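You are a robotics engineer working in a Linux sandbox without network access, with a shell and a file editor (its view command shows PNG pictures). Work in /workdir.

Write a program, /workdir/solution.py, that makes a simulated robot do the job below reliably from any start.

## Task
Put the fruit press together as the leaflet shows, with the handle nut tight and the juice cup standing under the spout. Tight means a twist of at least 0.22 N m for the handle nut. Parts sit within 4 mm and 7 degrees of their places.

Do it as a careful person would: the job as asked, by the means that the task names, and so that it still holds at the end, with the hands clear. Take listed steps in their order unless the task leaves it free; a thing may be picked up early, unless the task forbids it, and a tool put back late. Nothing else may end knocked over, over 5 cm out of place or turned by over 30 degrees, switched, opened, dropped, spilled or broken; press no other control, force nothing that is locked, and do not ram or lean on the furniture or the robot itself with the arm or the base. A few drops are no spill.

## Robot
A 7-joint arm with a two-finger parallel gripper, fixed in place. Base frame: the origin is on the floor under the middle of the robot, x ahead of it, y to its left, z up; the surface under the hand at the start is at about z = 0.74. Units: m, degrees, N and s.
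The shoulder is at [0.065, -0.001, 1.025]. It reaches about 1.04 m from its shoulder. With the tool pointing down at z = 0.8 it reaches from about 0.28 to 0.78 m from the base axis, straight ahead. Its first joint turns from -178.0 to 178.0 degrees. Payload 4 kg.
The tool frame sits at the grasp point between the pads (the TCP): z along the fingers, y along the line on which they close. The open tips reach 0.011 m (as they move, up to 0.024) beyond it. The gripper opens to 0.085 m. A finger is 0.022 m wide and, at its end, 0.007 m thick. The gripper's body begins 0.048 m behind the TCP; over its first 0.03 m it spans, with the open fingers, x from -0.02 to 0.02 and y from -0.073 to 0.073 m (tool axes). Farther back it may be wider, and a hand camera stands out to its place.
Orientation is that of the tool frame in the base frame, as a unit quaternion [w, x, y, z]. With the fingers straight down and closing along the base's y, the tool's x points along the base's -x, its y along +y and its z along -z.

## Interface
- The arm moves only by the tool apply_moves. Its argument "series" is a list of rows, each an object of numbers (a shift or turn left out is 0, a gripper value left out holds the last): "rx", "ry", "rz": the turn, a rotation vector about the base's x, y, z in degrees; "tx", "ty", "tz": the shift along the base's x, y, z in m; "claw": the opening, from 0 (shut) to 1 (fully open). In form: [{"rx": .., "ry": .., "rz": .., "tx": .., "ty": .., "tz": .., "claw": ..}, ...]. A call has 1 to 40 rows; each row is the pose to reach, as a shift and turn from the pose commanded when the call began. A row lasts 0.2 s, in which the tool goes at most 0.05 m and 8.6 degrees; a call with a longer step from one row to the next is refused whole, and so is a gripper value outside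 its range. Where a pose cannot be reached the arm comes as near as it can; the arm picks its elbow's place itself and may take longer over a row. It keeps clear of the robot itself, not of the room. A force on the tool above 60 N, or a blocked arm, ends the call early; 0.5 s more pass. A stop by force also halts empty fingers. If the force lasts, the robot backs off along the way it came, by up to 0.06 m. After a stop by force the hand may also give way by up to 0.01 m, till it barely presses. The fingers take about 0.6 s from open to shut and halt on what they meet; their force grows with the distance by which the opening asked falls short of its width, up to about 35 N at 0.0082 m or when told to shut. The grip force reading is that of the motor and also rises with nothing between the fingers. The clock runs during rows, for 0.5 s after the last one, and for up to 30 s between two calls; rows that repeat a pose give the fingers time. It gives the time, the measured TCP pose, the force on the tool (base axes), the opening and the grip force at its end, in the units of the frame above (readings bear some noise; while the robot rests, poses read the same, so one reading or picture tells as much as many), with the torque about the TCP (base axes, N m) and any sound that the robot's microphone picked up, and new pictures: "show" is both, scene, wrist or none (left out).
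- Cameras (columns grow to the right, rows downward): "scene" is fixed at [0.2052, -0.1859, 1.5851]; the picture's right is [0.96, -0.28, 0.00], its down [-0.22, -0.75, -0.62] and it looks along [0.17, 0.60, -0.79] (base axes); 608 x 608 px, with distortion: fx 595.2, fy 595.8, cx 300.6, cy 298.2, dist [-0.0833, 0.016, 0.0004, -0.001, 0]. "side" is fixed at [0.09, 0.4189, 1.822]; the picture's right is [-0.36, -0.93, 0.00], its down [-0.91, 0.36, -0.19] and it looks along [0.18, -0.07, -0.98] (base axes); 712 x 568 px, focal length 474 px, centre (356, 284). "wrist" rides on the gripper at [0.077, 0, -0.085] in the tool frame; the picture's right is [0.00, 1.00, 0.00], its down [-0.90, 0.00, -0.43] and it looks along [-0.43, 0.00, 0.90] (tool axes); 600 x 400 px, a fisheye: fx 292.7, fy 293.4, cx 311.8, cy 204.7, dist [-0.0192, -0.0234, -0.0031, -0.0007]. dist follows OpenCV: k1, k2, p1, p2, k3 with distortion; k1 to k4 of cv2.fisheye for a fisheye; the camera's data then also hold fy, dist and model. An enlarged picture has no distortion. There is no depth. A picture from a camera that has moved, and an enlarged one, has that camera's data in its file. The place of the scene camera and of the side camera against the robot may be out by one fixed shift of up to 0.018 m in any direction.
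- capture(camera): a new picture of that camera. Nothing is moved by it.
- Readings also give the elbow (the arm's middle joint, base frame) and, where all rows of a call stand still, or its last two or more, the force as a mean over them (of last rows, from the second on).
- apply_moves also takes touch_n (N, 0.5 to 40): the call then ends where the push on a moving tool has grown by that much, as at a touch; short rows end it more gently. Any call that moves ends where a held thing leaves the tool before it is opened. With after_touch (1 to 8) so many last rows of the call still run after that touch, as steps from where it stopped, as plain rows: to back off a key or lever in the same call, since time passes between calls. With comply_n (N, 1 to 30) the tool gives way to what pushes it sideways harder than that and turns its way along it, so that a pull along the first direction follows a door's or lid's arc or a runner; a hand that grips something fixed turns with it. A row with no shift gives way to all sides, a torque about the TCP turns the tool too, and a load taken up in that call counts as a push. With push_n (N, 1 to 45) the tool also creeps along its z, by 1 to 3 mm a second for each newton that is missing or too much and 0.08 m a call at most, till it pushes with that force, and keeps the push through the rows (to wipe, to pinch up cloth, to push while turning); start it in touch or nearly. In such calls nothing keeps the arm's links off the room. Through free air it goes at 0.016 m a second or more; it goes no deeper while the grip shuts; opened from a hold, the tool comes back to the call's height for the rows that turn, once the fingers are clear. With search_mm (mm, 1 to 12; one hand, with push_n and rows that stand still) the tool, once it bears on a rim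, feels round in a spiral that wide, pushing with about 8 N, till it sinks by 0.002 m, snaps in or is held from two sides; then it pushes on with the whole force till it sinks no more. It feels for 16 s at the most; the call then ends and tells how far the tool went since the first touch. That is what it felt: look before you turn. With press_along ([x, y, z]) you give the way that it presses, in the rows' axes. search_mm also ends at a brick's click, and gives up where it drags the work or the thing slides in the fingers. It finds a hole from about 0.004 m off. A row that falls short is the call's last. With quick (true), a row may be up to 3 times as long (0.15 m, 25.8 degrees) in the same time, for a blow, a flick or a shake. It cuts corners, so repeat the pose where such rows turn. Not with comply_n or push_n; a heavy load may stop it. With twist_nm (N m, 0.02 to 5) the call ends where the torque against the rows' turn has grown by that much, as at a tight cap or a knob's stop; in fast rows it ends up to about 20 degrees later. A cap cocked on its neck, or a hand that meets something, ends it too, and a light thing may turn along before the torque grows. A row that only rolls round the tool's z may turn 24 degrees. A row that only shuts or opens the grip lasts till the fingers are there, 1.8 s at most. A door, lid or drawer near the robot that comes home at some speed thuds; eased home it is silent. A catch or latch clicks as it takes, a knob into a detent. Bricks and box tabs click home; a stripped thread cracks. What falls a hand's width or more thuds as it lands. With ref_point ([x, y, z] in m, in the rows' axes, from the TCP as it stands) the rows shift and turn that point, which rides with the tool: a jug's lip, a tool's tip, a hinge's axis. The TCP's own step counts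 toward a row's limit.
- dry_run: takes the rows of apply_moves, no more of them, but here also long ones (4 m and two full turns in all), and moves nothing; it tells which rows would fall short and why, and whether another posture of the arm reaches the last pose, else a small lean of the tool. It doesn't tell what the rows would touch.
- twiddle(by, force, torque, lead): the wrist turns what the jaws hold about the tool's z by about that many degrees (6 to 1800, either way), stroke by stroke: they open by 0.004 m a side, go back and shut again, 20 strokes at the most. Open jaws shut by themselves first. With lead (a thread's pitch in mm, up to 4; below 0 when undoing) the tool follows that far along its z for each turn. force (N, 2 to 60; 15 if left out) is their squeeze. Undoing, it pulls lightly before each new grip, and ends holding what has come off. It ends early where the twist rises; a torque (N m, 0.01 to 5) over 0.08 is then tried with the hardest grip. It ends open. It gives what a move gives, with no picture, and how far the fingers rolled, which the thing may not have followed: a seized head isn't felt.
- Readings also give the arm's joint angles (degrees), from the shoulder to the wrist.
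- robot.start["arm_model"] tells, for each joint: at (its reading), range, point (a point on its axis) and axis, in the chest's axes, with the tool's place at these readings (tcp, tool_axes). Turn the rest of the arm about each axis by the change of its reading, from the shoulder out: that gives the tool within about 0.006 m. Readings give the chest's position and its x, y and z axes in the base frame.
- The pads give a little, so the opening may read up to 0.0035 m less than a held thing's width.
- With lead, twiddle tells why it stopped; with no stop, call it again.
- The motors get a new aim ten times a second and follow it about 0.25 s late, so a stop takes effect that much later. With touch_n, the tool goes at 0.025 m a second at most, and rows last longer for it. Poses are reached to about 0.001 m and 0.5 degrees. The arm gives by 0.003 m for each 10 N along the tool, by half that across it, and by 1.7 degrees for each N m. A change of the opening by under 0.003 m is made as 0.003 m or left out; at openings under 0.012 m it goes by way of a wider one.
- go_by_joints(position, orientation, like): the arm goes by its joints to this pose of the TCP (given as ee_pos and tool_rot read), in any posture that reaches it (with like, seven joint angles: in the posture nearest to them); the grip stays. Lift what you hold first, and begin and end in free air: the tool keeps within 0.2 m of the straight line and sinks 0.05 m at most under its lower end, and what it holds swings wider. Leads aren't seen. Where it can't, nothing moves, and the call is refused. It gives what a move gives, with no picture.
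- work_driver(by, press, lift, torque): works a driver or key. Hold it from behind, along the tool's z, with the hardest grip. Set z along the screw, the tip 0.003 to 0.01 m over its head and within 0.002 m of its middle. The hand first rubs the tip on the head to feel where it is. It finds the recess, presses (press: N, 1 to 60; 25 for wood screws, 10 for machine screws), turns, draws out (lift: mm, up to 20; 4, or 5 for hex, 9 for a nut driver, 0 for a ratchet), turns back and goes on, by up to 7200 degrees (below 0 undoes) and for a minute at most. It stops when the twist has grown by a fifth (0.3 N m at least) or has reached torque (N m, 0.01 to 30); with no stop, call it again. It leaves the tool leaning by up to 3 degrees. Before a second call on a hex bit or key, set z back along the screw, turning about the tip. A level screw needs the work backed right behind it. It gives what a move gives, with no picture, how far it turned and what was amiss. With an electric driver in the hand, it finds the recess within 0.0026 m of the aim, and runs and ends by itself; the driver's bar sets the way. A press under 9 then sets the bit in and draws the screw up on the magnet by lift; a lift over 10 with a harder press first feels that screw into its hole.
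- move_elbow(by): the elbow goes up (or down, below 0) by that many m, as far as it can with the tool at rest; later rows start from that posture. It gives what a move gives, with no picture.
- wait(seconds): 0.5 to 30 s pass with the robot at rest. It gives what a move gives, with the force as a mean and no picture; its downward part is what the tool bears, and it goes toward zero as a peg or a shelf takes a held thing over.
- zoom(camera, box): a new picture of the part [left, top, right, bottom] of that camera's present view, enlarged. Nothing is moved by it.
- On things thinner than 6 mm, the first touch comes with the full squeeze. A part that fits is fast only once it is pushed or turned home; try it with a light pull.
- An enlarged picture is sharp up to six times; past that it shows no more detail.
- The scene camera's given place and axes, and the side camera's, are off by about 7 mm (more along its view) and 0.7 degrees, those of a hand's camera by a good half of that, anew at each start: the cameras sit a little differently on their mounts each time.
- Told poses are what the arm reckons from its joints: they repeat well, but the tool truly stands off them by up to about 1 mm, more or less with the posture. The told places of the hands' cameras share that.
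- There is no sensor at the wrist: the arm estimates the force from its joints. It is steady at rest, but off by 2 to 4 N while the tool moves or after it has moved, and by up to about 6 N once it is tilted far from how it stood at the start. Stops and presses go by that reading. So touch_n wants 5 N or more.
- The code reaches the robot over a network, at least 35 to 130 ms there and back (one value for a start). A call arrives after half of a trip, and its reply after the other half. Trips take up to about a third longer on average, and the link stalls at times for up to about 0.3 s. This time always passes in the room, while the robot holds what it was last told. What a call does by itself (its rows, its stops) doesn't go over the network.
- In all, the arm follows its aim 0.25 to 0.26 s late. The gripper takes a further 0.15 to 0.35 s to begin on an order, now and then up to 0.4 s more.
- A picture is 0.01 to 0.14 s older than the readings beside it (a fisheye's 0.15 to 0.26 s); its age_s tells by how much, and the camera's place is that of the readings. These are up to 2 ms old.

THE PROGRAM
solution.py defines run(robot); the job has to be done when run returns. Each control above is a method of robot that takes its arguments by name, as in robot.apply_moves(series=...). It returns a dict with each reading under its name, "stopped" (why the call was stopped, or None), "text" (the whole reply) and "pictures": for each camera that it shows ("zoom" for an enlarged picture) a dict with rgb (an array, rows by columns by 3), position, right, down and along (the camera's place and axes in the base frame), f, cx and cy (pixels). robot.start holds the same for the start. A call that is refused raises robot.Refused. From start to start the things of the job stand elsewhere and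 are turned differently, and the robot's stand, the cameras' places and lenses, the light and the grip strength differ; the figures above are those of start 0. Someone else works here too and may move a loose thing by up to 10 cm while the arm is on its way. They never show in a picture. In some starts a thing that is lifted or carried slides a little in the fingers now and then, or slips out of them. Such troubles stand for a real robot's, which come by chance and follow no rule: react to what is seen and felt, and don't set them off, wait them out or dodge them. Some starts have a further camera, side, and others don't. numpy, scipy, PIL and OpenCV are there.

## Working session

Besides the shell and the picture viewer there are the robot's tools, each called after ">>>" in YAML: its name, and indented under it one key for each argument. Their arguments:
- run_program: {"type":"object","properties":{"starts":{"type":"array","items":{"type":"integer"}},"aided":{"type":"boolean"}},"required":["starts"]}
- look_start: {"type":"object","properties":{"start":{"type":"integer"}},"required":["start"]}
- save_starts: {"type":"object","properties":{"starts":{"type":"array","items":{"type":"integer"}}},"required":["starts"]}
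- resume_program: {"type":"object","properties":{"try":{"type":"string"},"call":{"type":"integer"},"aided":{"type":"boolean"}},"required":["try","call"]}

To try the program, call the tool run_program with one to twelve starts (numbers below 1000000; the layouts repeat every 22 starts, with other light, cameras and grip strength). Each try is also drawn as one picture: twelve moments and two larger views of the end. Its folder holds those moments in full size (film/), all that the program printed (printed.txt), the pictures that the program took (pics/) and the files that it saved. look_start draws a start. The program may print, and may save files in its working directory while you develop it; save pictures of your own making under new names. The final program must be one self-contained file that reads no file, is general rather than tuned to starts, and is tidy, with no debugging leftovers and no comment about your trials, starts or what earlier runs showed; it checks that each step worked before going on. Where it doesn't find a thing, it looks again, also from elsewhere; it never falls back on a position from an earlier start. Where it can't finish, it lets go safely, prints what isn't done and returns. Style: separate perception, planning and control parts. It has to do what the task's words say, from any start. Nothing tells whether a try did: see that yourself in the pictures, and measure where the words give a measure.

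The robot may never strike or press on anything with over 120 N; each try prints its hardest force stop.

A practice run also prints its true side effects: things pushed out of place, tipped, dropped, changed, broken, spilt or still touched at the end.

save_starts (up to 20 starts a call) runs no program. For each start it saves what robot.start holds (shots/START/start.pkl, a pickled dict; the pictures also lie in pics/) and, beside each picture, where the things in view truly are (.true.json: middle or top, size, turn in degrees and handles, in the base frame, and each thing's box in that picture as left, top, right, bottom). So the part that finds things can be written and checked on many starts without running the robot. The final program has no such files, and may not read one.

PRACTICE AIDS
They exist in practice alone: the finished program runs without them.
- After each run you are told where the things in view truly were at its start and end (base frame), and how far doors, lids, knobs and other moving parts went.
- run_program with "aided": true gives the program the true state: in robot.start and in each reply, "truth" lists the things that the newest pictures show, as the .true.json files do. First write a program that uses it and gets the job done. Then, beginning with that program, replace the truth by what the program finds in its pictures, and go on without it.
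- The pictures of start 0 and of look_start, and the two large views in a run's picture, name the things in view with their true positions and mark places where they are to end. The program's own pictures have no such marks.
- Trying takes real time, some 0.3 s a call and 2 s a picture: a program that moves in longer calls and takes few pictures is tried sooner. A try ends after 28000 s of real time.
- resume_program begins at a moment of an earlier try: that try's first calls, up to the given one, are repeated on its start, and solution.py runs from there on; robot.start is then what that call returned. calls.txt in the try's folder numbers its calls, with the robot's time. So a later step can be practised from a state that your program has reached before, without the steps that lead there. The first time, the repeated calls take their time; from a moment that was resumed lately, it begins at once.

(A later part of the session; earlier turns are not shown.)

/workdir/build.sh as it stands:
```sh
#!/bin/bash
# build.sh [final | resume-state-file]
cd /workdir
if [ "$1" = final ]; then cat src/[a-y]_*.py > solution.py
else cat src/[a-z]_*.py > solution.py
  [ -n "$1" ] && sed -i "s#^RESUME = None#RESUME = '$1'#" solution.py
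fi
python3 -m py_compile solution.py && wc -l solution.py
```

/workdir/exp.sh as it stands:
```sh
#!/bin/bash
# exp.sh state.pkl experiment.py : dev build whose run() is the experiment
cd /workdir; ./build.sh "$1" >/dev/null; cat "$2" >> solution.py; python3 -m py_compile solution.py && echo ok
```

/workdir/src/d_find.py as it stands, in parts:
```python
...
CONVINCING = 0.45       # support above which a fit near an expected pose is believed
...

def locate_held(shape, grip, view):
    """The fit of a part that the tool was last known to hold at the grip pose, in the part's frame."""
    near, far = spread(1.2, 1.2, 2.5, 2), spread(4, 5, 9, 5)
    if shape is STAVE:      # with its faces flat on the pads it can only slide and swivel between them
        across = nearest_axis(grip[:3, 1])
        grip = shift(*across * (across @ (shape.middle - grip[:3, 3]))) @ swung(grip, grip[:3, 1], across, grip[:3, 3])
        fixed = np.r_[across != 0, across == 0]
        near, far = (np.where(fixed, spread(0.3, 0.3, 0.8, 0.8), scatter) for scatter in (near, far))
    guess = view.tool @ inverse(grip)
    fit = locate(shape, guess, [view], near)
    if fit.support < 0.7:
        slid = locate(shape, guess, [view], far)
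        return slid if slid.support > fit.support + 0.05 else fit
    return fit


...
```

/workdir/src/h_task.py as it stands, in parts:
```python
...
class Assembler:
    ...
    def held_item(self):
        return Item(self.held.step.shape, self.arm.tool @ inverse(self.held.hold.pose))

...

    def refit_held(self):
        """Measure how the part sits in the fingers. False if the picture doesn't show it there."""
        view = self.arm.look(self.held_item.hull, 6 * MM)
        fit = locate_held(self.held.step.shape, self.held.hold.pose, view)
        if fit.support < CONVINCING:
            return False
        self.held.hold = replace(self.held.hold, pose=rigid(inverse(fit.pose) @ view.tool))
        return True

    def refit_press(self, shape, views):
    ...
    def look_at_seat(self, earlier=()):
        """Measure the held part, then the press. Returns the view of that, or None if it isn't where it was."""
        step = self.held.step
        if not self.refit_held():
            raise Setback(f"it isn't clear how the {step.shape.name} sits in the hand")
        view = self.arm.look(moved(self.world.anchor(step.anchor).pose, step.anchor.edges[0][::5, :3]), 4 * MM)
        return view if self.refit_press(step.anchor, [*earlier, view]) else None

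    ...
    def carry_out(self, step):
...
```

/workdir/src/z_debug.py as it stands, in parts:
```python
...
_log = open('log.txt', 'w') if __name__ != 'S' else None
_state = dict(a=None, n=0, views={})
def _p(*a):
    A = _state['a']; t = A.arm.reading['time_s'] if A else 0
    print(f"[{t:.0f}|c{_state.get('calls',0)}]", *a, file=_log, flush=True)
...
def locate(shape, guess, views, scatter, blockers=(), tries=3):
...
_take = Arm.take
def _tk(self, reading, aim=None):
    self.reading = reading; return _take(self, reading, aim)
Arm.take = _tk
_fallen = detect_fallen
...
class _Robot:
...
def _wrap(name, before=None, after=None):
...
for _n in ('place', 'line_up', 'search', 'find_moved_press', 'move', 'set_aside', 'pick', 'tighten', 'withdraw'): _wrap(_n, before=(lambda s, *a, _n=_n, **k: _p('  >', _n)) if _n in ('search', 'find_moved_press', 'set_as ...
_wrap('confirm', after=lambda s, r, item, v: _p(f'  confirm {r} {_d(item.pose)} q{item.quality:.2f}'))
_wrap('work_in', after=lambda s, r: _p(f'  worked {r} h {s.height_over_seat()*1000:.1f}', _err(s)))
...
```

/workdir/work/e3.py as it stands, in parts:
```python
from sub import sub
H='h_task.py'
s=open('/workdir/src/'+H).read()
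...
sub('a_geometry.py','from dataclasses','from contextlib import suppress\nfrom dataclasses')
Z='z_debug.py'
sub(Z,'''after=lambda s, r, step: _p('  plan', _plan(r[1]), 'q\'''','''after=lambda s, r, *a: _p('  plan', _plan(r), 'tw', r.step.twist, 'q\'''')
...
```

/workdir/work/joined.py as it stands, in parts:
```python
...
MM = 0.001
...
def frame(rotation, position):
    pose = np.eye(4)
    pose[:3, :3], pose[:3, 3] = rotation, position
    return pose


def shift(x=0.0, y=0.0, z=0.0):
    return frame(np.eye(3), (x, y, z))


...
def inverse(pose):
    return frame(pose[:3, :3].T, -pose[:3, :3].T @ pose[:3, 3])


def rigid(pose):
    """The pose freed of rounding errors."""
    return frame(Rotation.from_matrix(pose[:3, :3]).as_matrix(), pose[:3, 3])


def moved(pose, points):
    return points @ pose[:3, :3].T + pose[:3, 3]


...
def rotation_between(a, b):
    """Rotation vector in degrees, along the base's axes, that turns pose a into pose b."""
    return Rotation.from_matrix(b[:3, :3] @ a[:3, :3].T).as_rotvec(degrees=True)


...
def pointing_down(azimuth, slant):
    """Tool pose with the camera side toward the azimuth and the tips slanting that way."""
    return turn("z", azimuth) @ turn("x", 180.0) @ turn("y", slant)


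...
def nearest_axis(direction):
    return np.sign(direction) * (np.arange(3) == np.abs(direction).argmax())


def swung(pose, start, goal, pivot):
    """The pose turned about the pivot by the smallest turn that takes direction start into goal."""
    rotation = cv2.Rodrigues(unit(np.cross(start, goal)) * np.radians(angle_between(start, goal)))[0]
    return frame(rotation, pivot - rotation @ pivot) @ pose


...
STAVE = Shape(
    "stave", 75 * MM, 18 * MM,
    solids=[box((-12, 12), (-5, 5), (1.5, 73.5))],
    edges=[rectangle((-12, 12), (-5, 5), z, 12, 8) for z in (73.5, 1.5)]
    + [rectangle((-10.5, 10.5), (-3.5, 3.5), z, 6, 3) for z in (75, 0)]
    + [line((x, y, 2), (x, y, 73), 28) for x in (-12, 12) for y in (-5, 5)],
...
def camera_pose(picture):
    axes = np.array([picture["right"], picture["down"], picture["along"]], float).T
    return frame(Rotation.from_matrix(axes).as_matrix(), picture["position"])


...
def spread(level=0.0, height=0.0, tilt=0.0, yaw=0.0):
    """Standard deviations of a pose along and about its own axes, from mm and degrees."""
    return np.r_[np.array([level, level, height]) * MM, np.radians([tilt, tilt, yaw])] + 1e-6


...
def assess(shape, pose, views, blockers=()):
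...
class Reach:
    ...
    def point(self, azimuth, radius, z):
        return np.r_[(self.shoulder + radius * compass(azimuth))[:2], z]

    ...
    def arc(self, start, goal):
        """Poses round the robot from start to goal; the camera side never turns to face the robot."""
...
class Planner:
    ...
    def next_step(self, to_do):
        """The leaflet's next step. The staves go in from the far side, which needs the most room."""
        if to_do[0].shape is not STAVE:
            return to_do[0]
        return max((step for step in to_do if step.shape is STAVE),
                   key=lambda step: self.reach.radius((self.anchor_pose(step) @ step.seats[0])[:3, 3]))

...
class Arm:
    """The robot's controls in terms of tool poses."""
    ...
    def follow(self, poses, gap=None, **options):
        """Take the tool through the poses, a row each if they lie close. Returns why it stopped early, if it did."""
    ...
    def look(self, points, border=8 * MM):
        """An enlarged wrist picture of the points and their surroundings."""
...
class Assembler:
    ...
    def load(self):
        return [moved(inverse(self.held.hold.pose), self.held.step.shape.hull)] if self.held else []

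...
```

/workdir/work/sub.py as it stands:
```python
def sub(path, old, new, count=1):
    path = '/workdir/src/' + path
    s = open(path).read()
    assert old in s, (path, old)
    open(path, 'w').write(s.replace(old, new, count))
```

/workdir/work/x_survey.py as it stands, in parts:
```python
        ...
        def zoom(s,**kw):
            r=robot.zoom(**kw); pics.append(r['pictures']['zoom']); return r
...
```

```bash
cd /workdir/work; python3 - <<'EOF'
from sub import sub
sub('d_find.py', '''def locate_held(shape, grip, view):
    """The fit of a part that the tool was last known to hold at the grip pose, in the part's frame."""
    near, far = spread(1.2, 1.2, 2.5, 2), spread(4, 5, 9, 5)
    if shape is STAVE:      # with its faces flat on the pads it can only slide and swivel between them
        across = nearest_axis(grip[:3, 1])
        grip = shift(*across * (across @ (shape.middle - grip[:3, 3]))) @ swung(grip, grip[:3, 1], across, grip[:3, 3])
        fixed = np.r_[across != 0, across == 0]
        near, far = (np.where(fixed, spread(0.3, 0.3, 0.8, 0.8), scatter) for scatter in (near, far))
    guess = view.tool @ inverse(grip)
    fit = locate(shape, guess, [view], near)
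    if fit.support < 0.7:
        slid = locate(shape, guess, [view], far)
''', '''def locate_held(shape, grip, view, blockers):
    """The fit of a part that the tool was last known to hold at the grip pose, in the part's frame."""
    near, far = spread(1.2, 1.2, 2.5, 2), spread(4, 5, 9, 5)
    if shape is STAVE:      # with its faces flat on the pads it can do little but slide and swivel between them
        across = nearest_axis(grip[:3, 1])
        grip = shift(*across * (across @ (shape.middle - grip[:3, 3]))) @ swung(grip, grip[:3, 1], across, grip[:3, 3])
        fixed = np.r_[across != 0, across == 0]
        near, far = (np.where(fixed, spread(0.8, 0.8, 0.8, 0.8), scatter) for scatter in (near, far))
    guess = view.tool @ inverse(grip)
    fit = locate(shape, guess, [view], near, blockers)
    if fit.support < 0.7:
        slid = locate(shape, guess, [view], far, blockers)
''')
sub('h_task.py', '''    def refit_held(self):
        """Measure how the part sits in the fingers. False if the picture doesn't show it there."""
        view = self.arm.look(self.held_item.hull, 6 * MM)
        fit = locate_held(self.held.step.shape, self.held.hold.pose, view)
        if fit.support < CONVINCING:
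            return False
        self.held.hold = replace(self.held.hold, pose=rigid(inverse(fit.pose) @ view.tool))
        return True
''', '''    def refit_held(self, margin=-1.0):
        """Measure how the part sits in the fingers. False unless that beats its known pose by the margin."""
        view = self.arm.look(self.held_item.hull, 6 * MM)
        item, blockers = self.held_item, self.world.blockers(self.held_item.centre)
        to_beat = max(CONVINCING, assess(item.shape, item.pose, [view], blockers).support + margin)
        fit = locate_held(item.shape, self.held.hold.pose, view, blockers)
        if fit.support > to_beat:
            self.held.hold = replace(self.held.hold, pose=rigid(inverse(fit.pose) @ view.tool))
        return fit.support > to_beat
''')
sub('h_task.py', '''        if not self.refit_held():
            raise Setback''', '''        if earlier:     # down at the press the part is in shadow, so only a clear slide counts
            self.refit_held(margin=0.2)
        elif not self.refit_held():
            raise Setback''')
sub('z_debug.py', "    self.reading = reading; return _take(self, reading, aim)\n", """    self.reading = reading; r = _take(self, reading, aim)
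    if aim is not None: print(f"c{_state.get('calls',0)} {_sys._getframe(2).f_code.co_name}/{_sys._getframe(3).f_code.co_name}/{_sys._getframe(4).f_code.co_name} n{self.samples} e{np.round((self.tool[:3,3]-aim[:3,3])*1000,1).tolist()} r{np.round(rotation_between(aim,self.tool),2).tolist()} {'STOP' if r else ''} F{reading['contact_force']} q{self.joints.round().astype(int).tolist()}", file=_track, flush=True)
    return r
""")
sub('z_debug.py', "_state = dict(", "_track = open('track.txt', 'w')\n_state = dict(")
sub('z_debug.py', "_wrap('confirm'", "_wrap('refit_held', after=lambda s, r, *a, **k: k and r and _p('  SLID'))\n_wrap('confirm'")
EOF
cd ..; grep STEP runs/021_start23/log.txt | head -4; cat > work/x_staves.py <<'EOF'

def run(robot):
    A = Assembler(_Robot(robot))
    try:
        while A.to_do[0].shape is STAVE:
            step = A.planner.next_step(A.to_do); A.carry_out(step); A.to_do.remove(step)
    except Exception: _p(_tb.format_exc())
EOF
./exp.sh /workdir/runs/021_start23/state2.pkl work/x_staves.py
```

```text
[73|c24] STEP 0 socket ring
[114|c42] STEP 1 drain disc
[155|c60] STEP 2 stave
[185|c78] STEP 3 stave
ok
```

>>> resume_program:
  try: "021_start23"
  call: 60

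```text
start 23: the program ran to its end; ended at 574 s after 216 calls; force stops 0; side effects: none; picture: runs/022_start23/film.png
truly, at the start (base frame, m): press base middle [0.32, 0.529, 0.839], turned -42.0 degrees; socket ring middle [0.142, 0.838, 0.756], turned -47.0 degrees; top hoop middle [0.003, 0.737, 0.756], turned 133.0 degrees; stave middle [0.37, 0.326, 0.785], turned -46.0 degrees; stave middle [0.408, 0.286, 0.785], turned -46.0 degrees; stave middle [0.445, 0.246, 0.785], turned -46.0 degrees; stave middle [0.483, 0.206, 0.785], turned -46.0 degrees; stave middle [0.521, 0.167, 0.785], turned -46.0 degrees; stave middle [0.417, 0.371, 0.785], turned -46.0 degrees; stave middle [0.455, 0.331, 0.785], turned -46.0 degrees; stave middle [0.493, 0.291, 0.785], turned -46.0 degrees; stave middle [0.53, 0.251, 0.785], turned -46.0 degrees; stave middle [0.568, 0.211, 0.785], turned -46.0 degrees; drain disc middle [0.092, 0.613, 0.76], turned 93.0 degrees; pressing plate middle [0.192, 0.68, 0.762], turned 133.0 degrees; spacer block middle [0.482, 0.419, 0.756], turned 134.0 degrees
truly, at the end (base frame, m): press base middle [0.32, 0.529, 0.839], turned -42.0 degrees; socket ring middle [0.342, 0.555, 0.82], turned -42.0 degrees; top hoop middle [0.003, 0.737, 0.756], turned 133.0 degrees; stave middle [0.386, 0.582, 0.853], turned -60.0 degrees; stave middle [0.393, 0.55, 0.853], turned 84.0 degrees; stave middle [0.38, 0.521, 0.853], turned 48.0 degrees; stave middle [0.353, 0.504, 0.853], turned 12.0 degrees; stave middle [0.32, 0.508, 0.853], turned 157.0 degrees; stave middle [0.362, 0.603, 0.853], turned -24.0 degrees; stave middle [0.33, 0.606, 0.853], turned -168.0 degrees; stave middle [0.302, 0.59, 0.853], turned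 49.0 degrees; stave middle [0.289, 0.56, 0.853], turned 85.0 degrees; stave middle [0.296, 0.529, 0.853], turned 121.0 degrees; drain disc middle [0.343, 0.554, 0.824], turned 70.0 degrees; pressing plate middle [0.192, 0.68, 0.762], turned 133.0 degrees; spacer block middle [0.482, 0.419, 0.756], turned 134.0 degrees
The stave was held up 13 mm above its seat.
The stave was held up 11 mm above its seat.
The stave was held up 11 mm above its seat.
The stave was held up 12 mm above its seat.
```

```bash
cd /workdir; cut -c1-150 runs/022_start23/track.txt | head -60; grep -B12 -A8 "lowered False" runs/022_start23/log.txt | cut -c1-150 | grep -v "pre  e"
```

```text
c62 move/g/travel n2 e[-0.3, -0.4, -0.5] r[0.15, -0.19, 0.4]  F[0.7, -1.3, 1.3] q[48, 21, 3, 90, -1, 60, 0]
c64 move/g/approach n3 e[0.3, -0.5, -0.2] r[-0.04, -0.04, -0.0]  F[-0.9, 0.1, 1.0] q[48, 32, 2, 101, -1, 37, -1]
c66 feel/g/grip n4 e[-0.6, 0.0, -0.1] r[0.01, -0.15, 0.08]  F[0.1, 0.3, 1.3] q[47, 36, 2, 102, -1, 32, -1]
c67 set_gap/grip/g n5 e[-0.4, 0.0, 0.1] r[0.0, -0.11, 0.06]  F[0.5, 0.3, 1.5] q[47, 36, 2, 102, -1, 32, -1]
c68 move/g/rise n6 e[0.0, -0.1, 0.2] r[0.0, 0.0, 0.0]  F[-0.2, 0.7, 0.8] q[49, 21, 4, 81, -1, 68, -1]
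c69 move/g/travel n7 e[0.1, -0.4, -0.6] r[0.01, -0.04, -0.25]  F[0.1, -0.3, 1.5] q[61, 38, -4, 53, 2, 79, 3]
c72 move/g/line_up n8 e[0.2, 0.3, -0.1] r[-0.23, 0.06, 0.14]  F[1.1, -0.7, 1.1] q[61, 49, -4, 56, 2, 66, 3]
c75 feel/g/lower n9 e[0.1, -0.2, 2.4] r[-0.03, -0.04, 0.03]  F[0.2, -1.6, 4.5] q[61, 50, -4, 58, 2, 62, 3]
c76 set_gap/let_go/place n10 e[-0.2, -0.3, -0.6] r[-0.03, -0.03, 0.02]  F[0.9, 0.2, 0.2] q[61, 50, -4, 58, 2, 62, 3]
c77 move/g/rise n11 e[0.0, -0.3, -0.9] r[0.0, 0.0, 0.0]  F[-1.0, -0.8, -1.5] q[61, 47, -4, 46, 2, 77, 3]
c78 move/g/travel n12 e[0.5, 0.2, -0.4] r[0.0, 0.0, 0.0]  F[-1.3, 1.2, -0.2] q[60, 44, -4, 52, 2, 74, 3]
c80 move/g/travel n13 e[-0.7, 0.5, 0.1] r[0.12, -0.24, -0.18]  F[-1.6, 0.1, 0.0] q[8, 29, -28, 85, -7, 73, 102]
c82 move/g/approach n14 e[-0.2, -0.0, -0.4] r[-0.05, -0.12, -0.07]  F[0.0, -1.5, 0.2] q[14, 37, -26, 100, -5, 49, 102]
c84 feel/g/grip n15 e[0.1, -0.2, -0.1] r[-0.07, 0.02, 0.16]  F[-1.0, -1.7, 2.6] q[15, 40, -26, 101, -5, 44, 101]
c85 set_gap/grip/g n16 e[0.1, -0.1, -0.1] r[-0.06, 0.02, 0.14]  F[-0.9, -1.4, 2.8] q[15, 40, -26, 101, -5, 44, 101]
c86 move/g/rise n17 e[0.2, 0.3, -0.9] r[0.0, 0.0, 0.0]  F[-1.0, -0.7, 1.2] q[14, 24, -29, 81, -9, 78, 95]
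c87 move/g/travel n18 e[-0.4, -0.1, -0.9] r[0.08, -0.06, -0.07]  F[-0.9, -1.5, 2.4] q[37, 44, -23, 45, -3, 85, 68]
c90 move/g/line_up n19 e[0.1, -0.0, -0.4] r[-0.01, -0.1, -0.22]  F[-0.4, -2.3, 2.7] q[43, 50, -22, 58, -1, 65, 65]
c93 feel/g/lower n20 e[0.2, 0.1, 2.0] r[-0.06, -0.09, -0.21]  F[-1.3, -0.6, 3.9] q[42, 52, -22, 59, -1, 62, 65]
c94 set_gap/let_go/place n21 e[0.9, -0.4, -0.6] r[-0.09, 0.05, -0.0]  F[0.9, -2.3, 0.7] q[42, 52, -22, 59, -1, 62, 66]
c95 move/g/rise n22 e[-0.6, 0.2, 0.5] r[0.1, -0.06, -0.02]  F[-1.0, -1.2, 1.8] q[44, 48, -22, 49, -1, 76, 63]
c96 move/g/travel n23 e[-0.4, 0.2, -0.0] r[0.04, -0.13, -0.18]  F[-0.7, -0.6, 0.4] q[40, 46, -23, 53, -2, 74, 66]
c98 move/g/travel n24 e[0.2, 0.4, 0.1] r[0.09, 0.15, -0.03]  F[0.6, -2.3, 1.0] q[5, 46, -29, 57, -5, 91, 106]
c100 move/g/approach n25 e[-0.3, 0.0, 0.1] r[-0.25, -0.05, 0.0]  F[0.1, -1.4, 1.2] q[8, 48, -28, 80, -6, 62, 108]
c102 feel/g/grip n26 e[-0.6, -0.2, 0.2] r[-0.2, -0.11, 0.12]  F[0.0, -1.7, 3.1] q[9, 51, -28, 83, -5, 57, 108]
c103 set_gap/grip/g n27 e[-0.4, -0.2, 0.3] r[-0.15, -0.11, 0.21]  F[0.3, -1.8, 3.4] q[9, 51, -28, 83, -5, 57, 108]
c104 move/g/rise n28 e[-0.6, 0.1, 0.0] r[-0.1, 0.04, 0.02]  F[-0.2, -0.7, 1.2] q[9, 38, -32, 64, -8, 87, 99]
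c105 move/g/travel n29 e[-0.4, -0.4, 0.0] r[-0.12, 0.18, 0.15]  F[2.0, 0.0, 1.7] q[95, 35, 18, 64, 14, 72, -71]
c108 move/g/line_up n30 e[0.1, -0.4, -0.0] r[0.03, -0.23, 0.11]  F[0.0, 0.5, -0.6] q[86, 46, 18, 68, 13, 55, -68]
c111 feel/g/lower n1 e[0.1, 0.7, 14.7] r[0.36, -0.28, 0.2] STOP F[-1.0, -0.7, 2.1] q[86, 47, 18, 69, 13, 54, -69]
c112 move/g/rise n2 e[-0.3, -0.7, 0.1] r[-0.58, 0.19, -0.14]  F[-0.5, 1.6, -0.5] q[84, 41, 17, 52, 12, 74, -62]
c113 move/g/travel n3 e[0.2, -0.2, -0.6] r[-0.4, 0.0, -0.21]  F[0.0, -0.1, -2.0] q[94, 36, 18, 62, 15, 74, -72]
c116 move/g/line_up n4 e[0.7, -0.3, -0.2] r[0.04, 0.27, 0.09]  F[0.3, 1.7, -0.5] q[85, 46, 17, 68, 14, 54, -69]
c119 feel/g/lower n1 e[-0.1, 0.6, 14.6] r[0.15, 0.08, -0.13] STOP F[-0.8, -1.6, 0.2] q[86, 46, 17, 69, 14, 53, -70]
c121 set_gap/let_go/place n2 e[0.1, 0.0, 0.0] r[0.0, 0.0, 0.0]  F[2.2, 0.5, 1.4] q[86, 48, 17, 69, 14, 53, -70]
c122 move/g/rise n3 e[0.0, 0.2, -0.3] r[-0.11, 0.01, -0.04]  F[-0.7, -0.7, 0.0] q[85, 43, 16, 60, 14, 66, -65]
c123 move/g/travel n4 e[0.5, 0.5, -0.1] r[0.0, 0.0, 0.0]  F[-0.9, -1.0, 0.1] q[90, 40, 17, 65, 15, 65, -70]
c125 move/g/travel n5 e[-0.3, 0.1, -0.4] r[-0.02, 0.07, -0.04]  F[0.7, 0.3, 0.5] q[69, 23, 27, 90, -1, 69, -89]
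c127 move/g/approach n6 e[-0.2, -0.0, 0.1] r[-0.08, 0.22, 0.17]  F[1.1, -0.1, 1.5] q[64, 33, 26, 102, -6, 47, -84]
c129 feel/g/grip n7 e[-0.3, 0.5, -0.6] r[-0.07, 0.29, 0.16]  F[0.5, 1.4, -0.2] q[63, 35, 25, 103, -6, 44, -84]
c130 set_gap/grip/g n8 e[-0.3, 0.5, -0.5] r[-0.28, -0.29, 0.0]  F[0.9, 1.3, 0.4] q[64, 35, 26, 104, -6, 44, -84]
c131 move/g/rise n9 e[0.2, 0.0, 0.6] r[0.0, 0.0, 0.0]  F[0.8, -0.2, 1.3] q[66, 20, 29, 82, 0, 79, -86]
c132 move/g/travel n10 e[0.3, 0.2, -0.3] r[0.16, 0.17, -0.0]  F[0.1, -1.0, 1.9] q[51, 34, -5, 57, -3, 79, 30]
c135 move/g/line_up n11 e[0.0, 0.2, -0.2] r[0.06, -0.07, -0.12]  F[0.8, -0.6, 0.0] q[55, 44, -3, 63, -3, 63, 28]
c138 feel/g/lower n12 e[0.3, 0.1, 2.2] r[0.01, -0.01, -0.15]  F[0.3, -1.0, 3.5] q[55, 45, -3, 65, -2, 60, 29]
c139 set_gap/let_go/place n13 e[0.1, -0.0, -0.4] r[0.01, -0.01, -0.14]  F[2.4, 0.5, 1.6] q[55, 45, -3, 66, -2, 60, 29]
c140 move/g/rise n14 e[0.0, -0.3, 0.3] r[0.0, 0.0, 0.0]  F[-0.7, -0.7, 0.5] q[55, 42, -4, 56, -2, 73, 28]
c141 move/g/travel n15 e[-0.3, 0.2, -0.3] r[0.0, 0.0, 0.0]  F[0.5, 2.9, 0.6] q[54, 40, -4, 60, -2, 71, 28]
c143 move/g/travel n16 e[0.0, 0.2, 0.2] r[-0.14, -0.03, -0.24]  F[-0.4, 1.2, 0.8] q[62, 33, 34, 76, -8, 74, -78]
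c145 move/g/approach n17 e[0.1, -0.6, 0.0] r[0.25, 0.09, -0.1]  F[0.8, 1.4, 0.8] q[59, 41, 32, 89, -13, 53, -73]
c147 feel/g/grip n18 e[-0.2, 0.0, 0.2] r[0.26, 0.13, -0.2]  F[1.4, 0.1, 0.9] q[58, 43, 31, 90, -14, 51, -72]
c148 set_gap/grip/g n19 e[-0.1, 0.0, 0.4] r[0.23, 0.11, -0.18]  F[1.5, 0.0, 1.1] q[58, 43, 31, 90, -14, 51, -72]
c149 move/g/rise n20 e[-0.3, -0.1, -0.2] r[-0.11, 0.04, -0.05]  F[1.6, 0.5, 0.1] q[59, 30, 34, 68, -7, 84, -74]
c150 move/g/travel n21 e[0.1, -0.1, -0.4] r[0.06, 0.23, -0.02]  F[-1.3, -0.9, 0.7] q[75, 33, 8, 59, -2, 78, -20]
c153 move/g/line_up n22 e[-0.4, -0.4, 0.0] r[0.06, 0.07, 0.37]  F[1.1, -2.2, -0.3] q[74, 43, 9, 65, -4, 63, -18]
c156 feel/g/lower n1 e[0.3, -0.3, 12.6] r[0.02, 0.15, -0.1] STOP F[0.9, -0.9, -0.5] q[74, 44, 9, 66, -4, 62, -18]
c157 move/g/rise n2 e[-0.2, 0.4, 0.6] r[-0.05, 0.1, 0.0]  F[0.7, -1.9, -0.2] q[72, 41, 9, 46, -3, 85, -18]
c158 move/g/travel n3 e[0.6, -0.1, 0.2] r[0.03, -0.24, 0.39]  F[0.8, -1.8, 0.6] q[75, 33, 9, 59, -2, 78, -20]
c161 move/g/line_up n4 e[-0.4, -0.2, -0.4] r[0.31, -0.11, -0.02]  F[0.8, -0.9, -1.9] q[73, 42, 9, 67, -4, 61, -17]
c164 feel/g/lower n1 e[0.4, -0.2, 13.4] r[-0.01, -0.13, -0.01] STOP F[0.3, 0.2, -0.9] q[73, 43, 9, 67, -4, 60, -17]
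[227|c101]   v016 rerefit stave [455.0 332.3 748.8] y133.7 t0.1 s0.93/0.93 n61 d[-0.0, 0.2, -0.6] r[-0.1, -0.0, -0.1]
[227|c101]   plan L27+ w10 dep19 d0 c2.1 tw 0.0 q [8, 48, -28, 80, -6, 62, 108]
[232|c103]   gripped gap 10.0 force 36.9 F[0.3, -1.8, 3.4]
[240|c106]   v017 held stave [238.1 585.4 966.1] y13.7 t0.5 s0.74/0.74 n53 d[-0.5, 1.2, 0.4] r[0.2, 0.0, -0.1]
[240|c107]   v018 refit_press ring [342.1 556.1 812.7] y139.0 t0.1 s0.82/0.82 n308 d[-0.2, -0.5, 0.8] r[0.0, 0.1, 0.0]
[244|c109]   v019 held stave [330.5 608.0 837.9] y13.2 t0.2 s0.73/0.73 n53 d[-0.0, 1.2, 0.0] r[0.2, 0.0, -0.2]
[244|c110]   v020 refit_press ring [342.9 555.7 812.7] y139.0 t0.1 s0.80/0.80 n139 d[0.9, -0.4, 0.8] r[0.0, 0.0, -0.0]
[244|c110]     seen e[-0.4, 1.8, 22.0] r[0.2, -0.1, 0.2]
[244|c110]   place L27+ w10 dep19 d0 c2.1 q [86, 46, 18, 68, 13, 55, -68]
[244|c111]   ! apply_moves {'touch_n': 16.0} contact_force: [-1.0, -0.7, 2.1] | finger_gap: 0.01 | joint angles: [86.1, 46.6, 18.0, 68.9, 13.3, 53.5, 
[249|c111]     post e[0.7, 1.1, 12.8] r[0.3, -0.4, 0.2] True
[249|c111]   lowered False h 12.7 F[-1.0, -0.7, 2.1]
[253|c114]   v021 held stave [239.5 586.0 966.3] y12.6 t0.8 s0.75/0.75 n54 d[0.0, 1.1, 0.0] r[-0.3, -0.2, -0.1]
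[253|c115]   v022 refit_press ring [342.5 555.8 812.4] y138.9 t0.2 s0.83/0.83 n298 d[-0.3, 0.1, 0.6] r[0.0, 0.1, -0.1]
[258|c117]   v023 held stave [330.7 607.4 837.4] y13.1 t0.8 s0.78/0.78 n44 d[0.0, 0.3, -0.0] r[-1.0, 0.0, -0.6]
[258|c118]   v024 refit_press ring [342.9 555.6 812.6] y138.9 t0.1 s0.81/0.81 n139 d[0.4, -0.3, 0.7] r[0.0, 0.1, -0.0]
[258|c118]     seen e[-0.4, 1.6, 21.6] r[0.3, 0.4, 0.1]
[258|c118]   place L27+ w10 dep19 d0 c2.1 q [85, 46, 17, 68, 14, 54, -69]
[258|c119]   ! apply_moves {'touch_n': 16.0} contact_force: [-0.8, -1.6, 0.2] | finger_gap: 0.01 | joint angles: [85.5, 46.3, 16.9, 69.4, 14.0, 53.1, 
[263|c119]     post e[-0.1, 0.8, 12.5] r[0.2, 0.0, -0.1] True
[263|c119]   lowered False h 12.6 F[-0.8, -1.6, 0.2]
[263|c120]   ! apply_moves {'push_n': 10.0, 'search_mm': 3.0, 'press_along': [0.0, 0.0, -1.0]} contact_force: [2.1, -0.4, 1.9] | mean force: [-0.15, -
[266|c120]   worked True h -0.1 e[-0.0, -0.6, -0.1] r[-0.6, -0.1, -0.2]
[271|c124]   v025 inspect stave [330.2 607.3 816.3] y12.7 t0.9 s0.92/0.92 n68 d[-0.4, 0.4, 0.6] r[0.5, 0.6, -0.2]
[271|c124] STEP 5 stave
[275|c126]   v026 rerefit stave [408.1 286.5 748.6] y133.7 t0.1 s0.90/0.90 n79 d[0.9, -0.4, 3.0] r[0.1, 0.1, -0.1]
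[278|c128]   v027 rerefit stave [408.3 286.1 748.7] y133.7 t0.1 s0.83/0.83 n98 d[0.2, -0.4, 0.2] r[0.1, -0.0, 0.0]
[278|c128]   plan L10+ w10 dep7 d0 c1.6 tw 0.0 q [64, 33, 26, 102, -6, 47, -84]
[282|c130]   gripped gap 10.0 force 36.7 F[0.9, 1.3, 0.4]
--
[315|c146]   v034 rerefit stave [493.3 290.8 748.9] y133.8 t0.1 s0.84/0.84 n98 d[-0.1, -0.7, 0.4] r[0.1, -0.0, 0.1]
[315|c146]   plan L10+ w10 dep7 d0 c1.6 tw 0.0 q [59, 41, 32, 89, -13, 53, -73]
[319|c148]   gripped gap 10.0 force 37.0 F[1.5, 0.0, 1.1]
[327|c151]   v035 held stave [274.1 557.0 966.0] y-130.9 t0.6 s0.84/0.84 n76 d[0.3, 1.3, 0.4] r[0.0, 0.1, -0.6]
[327|c152]   v036 refit_press ring [342.6 556.7 812.1] y138.7 t0.2 s0.81/0.81 n258 d[-0.5, 0.2, 0.2] r[0.0, 0.1, -0.0]
[331|c154]   v037 held stave [302.4 592.1 837.6] y-131.4 t0.6 s0.78/0.78 n65 d[0.0, 1.2, -0.1] r[-0.0, -0.0, -0.1]
[331|c155]   v038 refit_press ring [343.1 556.6 812.6] y138.7 t0.2 s0.86/0.86 n124 d[0.6, -0.1, 0.7] r[0.1, 0.0, -0.0]
[331|c155]     seen e[0.3, -2.0, 21.7] r[-0.4, -0.1, 0.4]
[331|c155]   place L10+ w10 dep7 d0 c1.6 q [74, 43, 9, 65, -4, 63, -18]
[331|c156]   ! apply_moves {'touch_n': 16.0} contact_force: [0.9, -0.9, -0.5] | finger_gap: 0.01 | joint angles: [73.5, 43.8, 9.1, 65.8, -4.0, 61.6, -
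[336|c156]     post e[0.2, 0.2, 10.6] r[-0.1, -0.1, -0.1] True
[336|c156]   lowered False h 10.6 F[0.9, -0.9, -0.5]
[340|c159]   v039 held stave [275.2 556.6 966.9] y-131.2 t0.9 s0.82/0.82 n77 d[0.1, 1.3, -0.2] r[-1.1, -0.3, -0.6]
[340|c160]   v040 refit_press ring [341.7 556.5 811.9] y138.8 t0.1 s0.80/0.80 n266 d[-1.4, -0.2, 0.0] r[-0.0, 0.0, 0.2]
[344|c162]   v041 held stave [301.6 592.2 836.6] y-131.5 t0.4 s0.78/0.78 n64 d[-0.1, 1.2, 0.1] r[-1.1, 0.0, -0.2]
[344|c163]   v042 refit_press ring [343.2 556.2 812.4] y138.8 t0.1 s0.82/0.82 n130 d[1.5, -0.3, 0.5] r[0.1, -0.0, -0.0]
[344|c163]     seen e[0.3, -2.9, 21.2] r[-0.2, 0.1, 0.0]
[344|c163]   place L10+ w10 dep7 d0 c1.6 q [73, 42, 9, 67, -4, 61, -17]
[344|c164]   ! apply_moves {'touch_n': 16.0} contact_force: [0.3, 0.2, -0.9] | finger_gap: 0.01 | joint angles: [73.0, 43.0, 8.6, 67.3, -4.4, 60.0, -1
[348|c164]     post e[-0.3, 0.6, 11.4] r[0.1, 0.1, -0.0] True
[348|c164]   lowered False h 11.4 F[0.3, 0.2, -0.9]
[348|c165]   ! apply_moves {'push_n': 10.0, 'search_mm': 3.0, 'press_along': [0.0, 0.0, -1.0]} contact_force: [-2.6, 0.0, 5.6] | mean force: [0.17, -2
[366|c165]   worked True h -1.3 e[-1.7, 2.2, -1.3] r[-0.5, 0.1, 0.5]
[372|c169]   v043 inspect stave [304.6 591.5 816.5] y-131.3 t0.8 s0.92/0.92 n78 d[0.5, 0.1, 1.0] r[0.7, 0.0, -0.1]
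[372|c169] STEP 7 stave
[377|c171]   v044 rerefit stave [446.0 246.7 748.9] y133.8 t0.1 s0.93/0.93 n92 d[-0.1, -0.2, 2.2] r[0.1, 0.0, 0.5]
[380|c173]   v045 rerefit stave [446.4 246.2 749.0] y133.8 t0.1 s0.84/0.84 n97 d[0.3, -0.6, 0.1] r[0.1, -0.0, -0.0]
[380|c173]   plan L10+ w10 dep7 d0 c1.5 tw 0.0 q [62, 34, 33, 103, -11, 46, -73]
[384|c175]   gripped gap 10.0 force 36.3 F[1.2, -0.8, 0.6]
[392|c178]   v046 held stave [352.5 487.8 966.0] y-130.8 t0.6 s0.83/0.83 n76 d[0.3, 1.2, 0.6] r[-0.1, 0.1, -0.2]
[392|c179]   v047 refit_press ring [342.6 556.1 812.5] y138.4 t0.1 s0.82/0.82 n215 d[-0.7, -0.3, 0.6] r[-0.0, 0.0, -0.4]
[396|c181]   v048 held stave [380.6 523.1 837.8] y-131.3 t0.3 s0.80/0.80 n60 d[0.1, 1.2, -0.1] r[-0.1, 0.2, -0.2]
[396|c182]   v049 refit_press ring [342.9 555.7 812.3] y138.4 t0.2 s0.81/0.81 n107 d[0.4, -0.3, 0.4] r[-0.1, 0.0, -0.0]
[396|c182]     seen e[-0.3, -2.2, 22.4] r[-0.3, -0.1, 0.4]
[396|c182]   place L10+ w10 dep7 d0 c1.5 q [65, 39, 11, 72, -6, 59, -6]
[396|c183]   ! apply_moves {'touch_n': 16.0} contact_force: [-1.3, -1.0, 0.0] | finger_gap: 0.01 | joint angles: [64.7, 39.8, 10.4, 73.8, -6.4, 56.9, 
[401|c183]     post e[-1.6, 0.0, 10.9] r[-0.1, 0.4, 0.3] True
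[401|c183]   lowered False h 10.9 F[-1.3, -1.0, 0.0]
[405|c186]   v050 held stave [349.9 486.4 966.2] y-131.8 t1.6 s0.84/0.84 n76 d[0.1, 1.2, -0.3] r[-0.5, -1.2, -0.3]
[405|c187]   v051 refit_press ring [342.4 555.9 812.4] y138.4 t0.1 s0.82/0.82 n200 d[-0.5, 0.4, 0.5] r[-0.0, 0.0, 0.0]
[409|c189]   v052 held stave [380.2 522.3 837.5] y-131.8 t0.4 s0.78/0.78 n64 d[-0.1, 1.2, 0.1] r[-0.5, 0.1, -0.3]
[409|c190]   v053 refit_press ring [342.9 555.7 812.4] y138.4 t0.1 s0.78/0.78 n111 d[0.5, -0.2, 0.5] r[-0.1, -0.0, 0.0]
[409|c190]     seen e[0.3, -1.9, 22.1] r[-0.3, -0.1, -0.2]
[409|c190]   place L11+ w10 dep7 d0 c1.5 q [65, 38, 10, 74, -6, 57, -6]
[414|c191]     post e[0.2, 0.1, 0.0] r[-0.1, -0.1, -0.3] False
--
[427|c199]   v056 rerefit stave [531.2 250.9 748.9] y133.8 t0.1 s0.82/0.82 n97 d[0.1, -0.6, 0.4] r[0.1, 0.0, 0.1]
[427|c199]   plan L10+ w10 dep7 d0 c1.5 tw 0.0 q [55, 42, 35, 88, -17, 54, -64]
[432|c201]   gripped gap 10.0 force 36.4 F[1.3, -0.4, 1.1]
[441|c204]   v057 held stave [286.7 515.6 966.1] y-95.3 t0.2 s0.81/0.81 n77 d[0.2, 1.2, 0.7] r[-0.1, 0.1, -0.1]
[441|c205]   v058 refit_press ring [341.9 556.4 812.4] y138.5 t0.1 s0.77/0.77 n224 d[-1.0, 0.9, 0.5] r[-0.0, 0.0, 0.1]
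[444|c207]   v059 held stave [289.7 561.9 837.4] y-95.2 t0.1 s0.78/0.78 n63 d[-0.0, 1.2, 0.1] r[-0.1, 0.0, -0.2]
[444|c208]   v060 refit_press ring [342.4 556.7 812.3] y138.6 t0.2 s0.74/0.74 n104 d[0.6, 0.4, 0.4] r[-0.1, 0.1, 0.1]
[444|c208]     seen e[-0.1, -1.1, 22.1] r[0.0, -0.0, 0.1]
[444|c208]   place L10+ w10 dep7 d0 c1.5 q [68, 39, 3, 73, -6, 59, 22]
[444|c209]   ! apply_moves {'touch_n': 16.0} contact_force: [-0.3, -1.5, 0.9] | finger_gap: 0.01 | joint angles: [67.4, 39.0, 2.5, 74.8, -5.7, 56.8, 2
[449|c209]     post e[-1.0, 0.4, 11.8] r[0.4, 0.5, 0.1] True
[449|c209]   lowered False h 11.7 F[-0.3, -1.5, 0.9]
[453|c212]   v061 held stave [285.9 516.5 966.1] y-95.2 t0.9 s0.79/0.79 n76 d[0.0, 1.2, -0.1] r[-0.0, -0.5, -0.2]
[453|c213]   v062 refit_press ring [342.2 556.9 812.3] y138.5 t0.1 s0.80/0.80 n196 d[-0.1, 0.3, 0.4] r[-0.0, 0.0, -0.0]
[457|c215]   v063 held stave [288.9 562.0 837.4] y-95.3 t0.7 s0.78/0.78 n64 d[0.1, 1.3, -0.2] r[-0.0, 0.0, -0.1]
[457|c216]   v064 refit_press ring [342.2 556.6 812.3] y138.6 t0.3 s0.77/0.77 n89 d[0.1, -0.2, 0.4] r[-0.1, 0.1, 0.1]
[457|c216]     seen e[-0.2, -1.7, 21.7] r[-0.4, -0.1, 0.2]
[457|c216]   place L10+ w10 dep7 d0 c1.5 q [67, 39, 2, 74, -6, 59, 22]
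[462|c217]     post e[0.0, 0.3, -0.3] r[-0.1, -0.1, 0.0] False
```

```bash
cd /workdir/work; python3 - <<'EOF'
import pickle,numpy as np,glob,json
np.set_printoptions(precision=2,suppress=True,linewidth=160)
for f in sorted(glob.glob('../runs/021*/state2.pkl')):
    S=pickle.load(open(f,'rb')); print(f, S['seat'][:3,3]*1000, S['seat'][:3,:3].ravel().round(4).tolist())
EOF
ls ../runs/022_start23/pics | head; cat ../runs/022_start23/pics/$(ls ../runs/022_start23/pics | grep json | sed -n 3p); grep -n "v017\|v019" -A1 ../runs/022_start23/log.txt | cut -c1-200; grep "^\[244|c111\]   !" ../runs/022_start23/log.txt
```

```text
../runs/021_start23/state2.pkl [ 76.8   0.6 -84.6] [-0.0008, -0.9032, -0.4291, 1.0, -0.0016, 0.0015, -0.002, -0.4291, 0.9032]
../runs/021_start24/state2.pkl [ 77.   -0.4 -84.7] [-0.0007, -0.9022, -0.4313, 1.0, -0.0004, -0.0009, 0.0006, -0.4313, 0.9022]
../runs/021_start25/state2.pkl [ 76.87  -0.48 -84.85] [0.0008, -0.9019, -0.4319, 1.0, 0.0005, 0.0008, -0.0005, -0.4319, 0.9019]
../runs/021_start34/state2.pkl [ 76.7   -0.05 -84.7 ] [-0.0003, -0.9022, -0.4313, 1.0, -0.0005, 0.0004, -0.0006, -0.4313, 0.9022]
../runs/021_start35/state2.pkl [ 76.6   0.5 -84.6] [-0.0011, -0.903, -0.4297, 1.0, -0.0019, 0.0015, -0.0022, -0.4297, 0.903]
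../runs/021_start36/state2.pkl [ 76.6    0.77 -84.8 ] [0.0006, -0.9024, -0.4309, 1.0, 0.0016, -0.002, 0.0025, -0.4309, 0.9024]
081_zoom.json
081_zoom.png
085_zoom.json
085_zoom.png
087_zoom.json
087_zoom.png
093_zoom.json
093_zoom.png
094_zoom.json
094_zoom.png
{"position": [0.4566, 0.4086, 0.9572], "right": [0.6931, -0.7209, -0.0021], "down": [-0.6949, -0.6689, 0.264], "along": [-0.1917, -0.1815, -0.9646], "f": 1704.4, "cx": 316.8, "cy": 200.8, "age_s": 0.175}36:[240|c106]   v017 held stave [238.1 585.4 966.1] y13.7 t0.5 s0.74/0.74 n53 d[-0.5, 1.2, 0.4] r[0.2, 0.0, -0.1]
37-[240|c107]   v018 refit_press ring [342.1 556.1 812.7] y139.0 t0.1 s0.82/0.82 n308 d[-0.2, -0.5, 0.8] r[0.0, 0.1, 0.0]
38:[244|c109]   v019 held stave [330.5 608.0 837.9] y13.2 t0.2 s0.73/0.73 n53 d[-0.0, 1.2, 0.0] r[0.2, 0.0, -0.2]
39-[244|c110]   v020 refit_press ring [342.9 555.7 812.7] y139.0 t0.1 s0.80/0.80 n139 d[0.9, -0.4, 0.8] r[0.0, 0.0, -0.0]
[244|c111]   ! apply_moves {'touch_n': 16.0} contact_force: [-1.0, -0.7, 2.1] | finger_gap: 0.01 | joint angles: [86.1, 46.6, 18.0, 68.9, 13.3, 53.5, -69.0] | stopped in row 14: the force on the tool changed by as much as was asked; the commanded pose now lies on the row's line, as far along as the tool got
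```

```bash
cd /workdir; cat > work/x_seat.py <<'EOF'

def run(robot):
    arm = Arm(robot); R = arm.reach
    np.set_printoptions(precision=2, suppress=True, linewidth=160)
    def rep(label, r):
        tool = arm.tool
        z = robot.zoom(camera='wrist', box=[200, 100, 300, 200]); cam = camera_pose(z['pictures']['zoom'])
        S = inverse(tool) @ cam
        print(label, 'seat', S[:3, 3] * 1000, rotation_between(arm.seat, S), 'world', (cam[:3, 3] - moved(tool, np.array([.077, 0, -.085]))) * 1000, 'aim', (tool[:3, 3] - arm.aim[:3, 3]) * 1000, z.get('ee_pos'), tool[:3, 3].round(4).tolist())
    print('start', arm.seat[:3, 3] * 1000)
    rep('start', None)
    for az, r, yaw, lean_, z in ((50, .55, 0, 20, 1.08), (50, .55, 0, 20, 1.05), (60, .55, 70, 20, 1.08), (60, .55, 110, 10, 1.08), (45, .62, -80, 27, 1.08), (45, .5, -110, 10, 1.08), (10, .5, 0, 10, 1.08), (90, .5, 0, 10, 1.08), (50, .55, 0, 20, 1.08)):
        goal = shift(*R.point(az, r, z)) @ pointing_down(az + yaw, lean_)
        P = R.arc(arm.tool, goal); arm.follow(P + P[-1:] * 3); rep(f'{az} {yaw}', None)
EOF
./exp.sh "" work/x_seat.py
```

```text
ok
```

>>> run_program:
  starts: [23,25]

```text
start 23: the program did not end by itself; ended at 39995 s after 47823 calls; force stops 0; side effects: none; picture: runs/023_start23/film.png
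truly, at the start (base frame, m): press base middle [0.32, 0.529, 0.839], turned -42.0 degrees; socket ring middle [0.142, 0.838, 0.756], turned -47.0 degrees; top hoop middle [0.003, 0.737, 0.756], turned 133.0 degrees; stave middle [0.37, 0.326, 0.785], turned -46.0 degrees; stave middle [0.408, 0.286, 0.785], turned -46.0 degrees; stave middle [0.445, 0.246, 0.785], turned -46.0 degrees; stave middle [0.483, 0.206, 0.785], turned -46.0 degrees; stave middle [0.521, 0.167, 0.785], turned -46.0 degrees; stave middle [0.417, 0.371, 0.785], turned -46.0 degrees; stave middle [0.455, 0.331, 0.785], turned -46.0 degrees; stave middle [0.493, 0.291, 0.785], turned -46.0 degrees; stave middle [0.53, 0.251, 0.785], turned -46.0 degrees; stave middle [0.568, 0.211, 0.785], turned -46.0 degrees; drain disc middle [0.092, 0.613, 0.76], turned 93.0 degrees; pressing plate middle [0.192, 0.68, 0.762], turned 133.0 degrees; spacer block middle [0.482, 0.419, 0.756], turned 134.0 degrees
truly, at the end (base frame, m): press base middle [0.32, 0.529, 0.839], turned -42.0 degrees; socket ring middle [0.142, 0.838, 0.756], turned -47.0 degrees; top hoop middle [0.003, 0.737, 0.756], turned 133.0 degrees; stave middle [0.37, 0.326, 0.785], turned -46.0 degrees; stave middle [0.408, 0.286, 0.785], turned -46.0 degrees; stave middle [0.445, 0.246, 0.785], turned -46.0 degrees; stave middle [0.483, 0.206, 0.785], turned -46.0 degrees; stave middle [0.521, 0.167, 0.785], turned -46.0 degrees; stave middle [0.417, 0.371, 0.785], turned -46.0 degrees; stave middle [0.455, 0.331, 0.785], turned -46.0 degrees; stave middle [0.493, 0.291, 0.785], turned -46.0 degrees; stave middle [0.53, 0.251, 0.785], turned -46.0 degrees; stave middle [0.568, 0.211, 0.785], turned -46.0 degrees; drain disc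 middle [0.092, 0.613, 0.76], turned 93.0 degrees; pressing plate middle [0.192, 0.68, 0.762], turned 133.0 degrees; spacer block middle [0.482, 0.419, 0.756], turned 134.0 degrees
start [ 76.8   0.6 -84.6]
start seat [ 76.8   0.7 -84.6] [-0.01 -0.02  0.01] world [ 0.2  0.7 -0.4] aim [0. 0. 0.] None [0.46, -0.0067, 1.0463]
50 0 seat [ 76.52  -0.26 -84.63] [-0.04 -0.13 -0.04] world [ 0.41  0.33 -0.4 ] aim [0. 0. 0.] None [0.4733, 0.1243, 1.0494]
50 0 seat [ 76.31  -0.08 -84.81] [ 0.07 -0.09 -0.05] world [ 0.3   0.61 -0.23] aim [0. 0. 0.] None [0.4726, 0.1253, 1.0491]
60 70 seat [ 76.42  -0.47 -84.64] [ 0.07 -0.12  0.02] world [-0.08  0.82 -0.07] aim [0. 0. 0.] None [0.302, 0.1944, 1.0105]

start 25: the simulator could not run this start; take another
```

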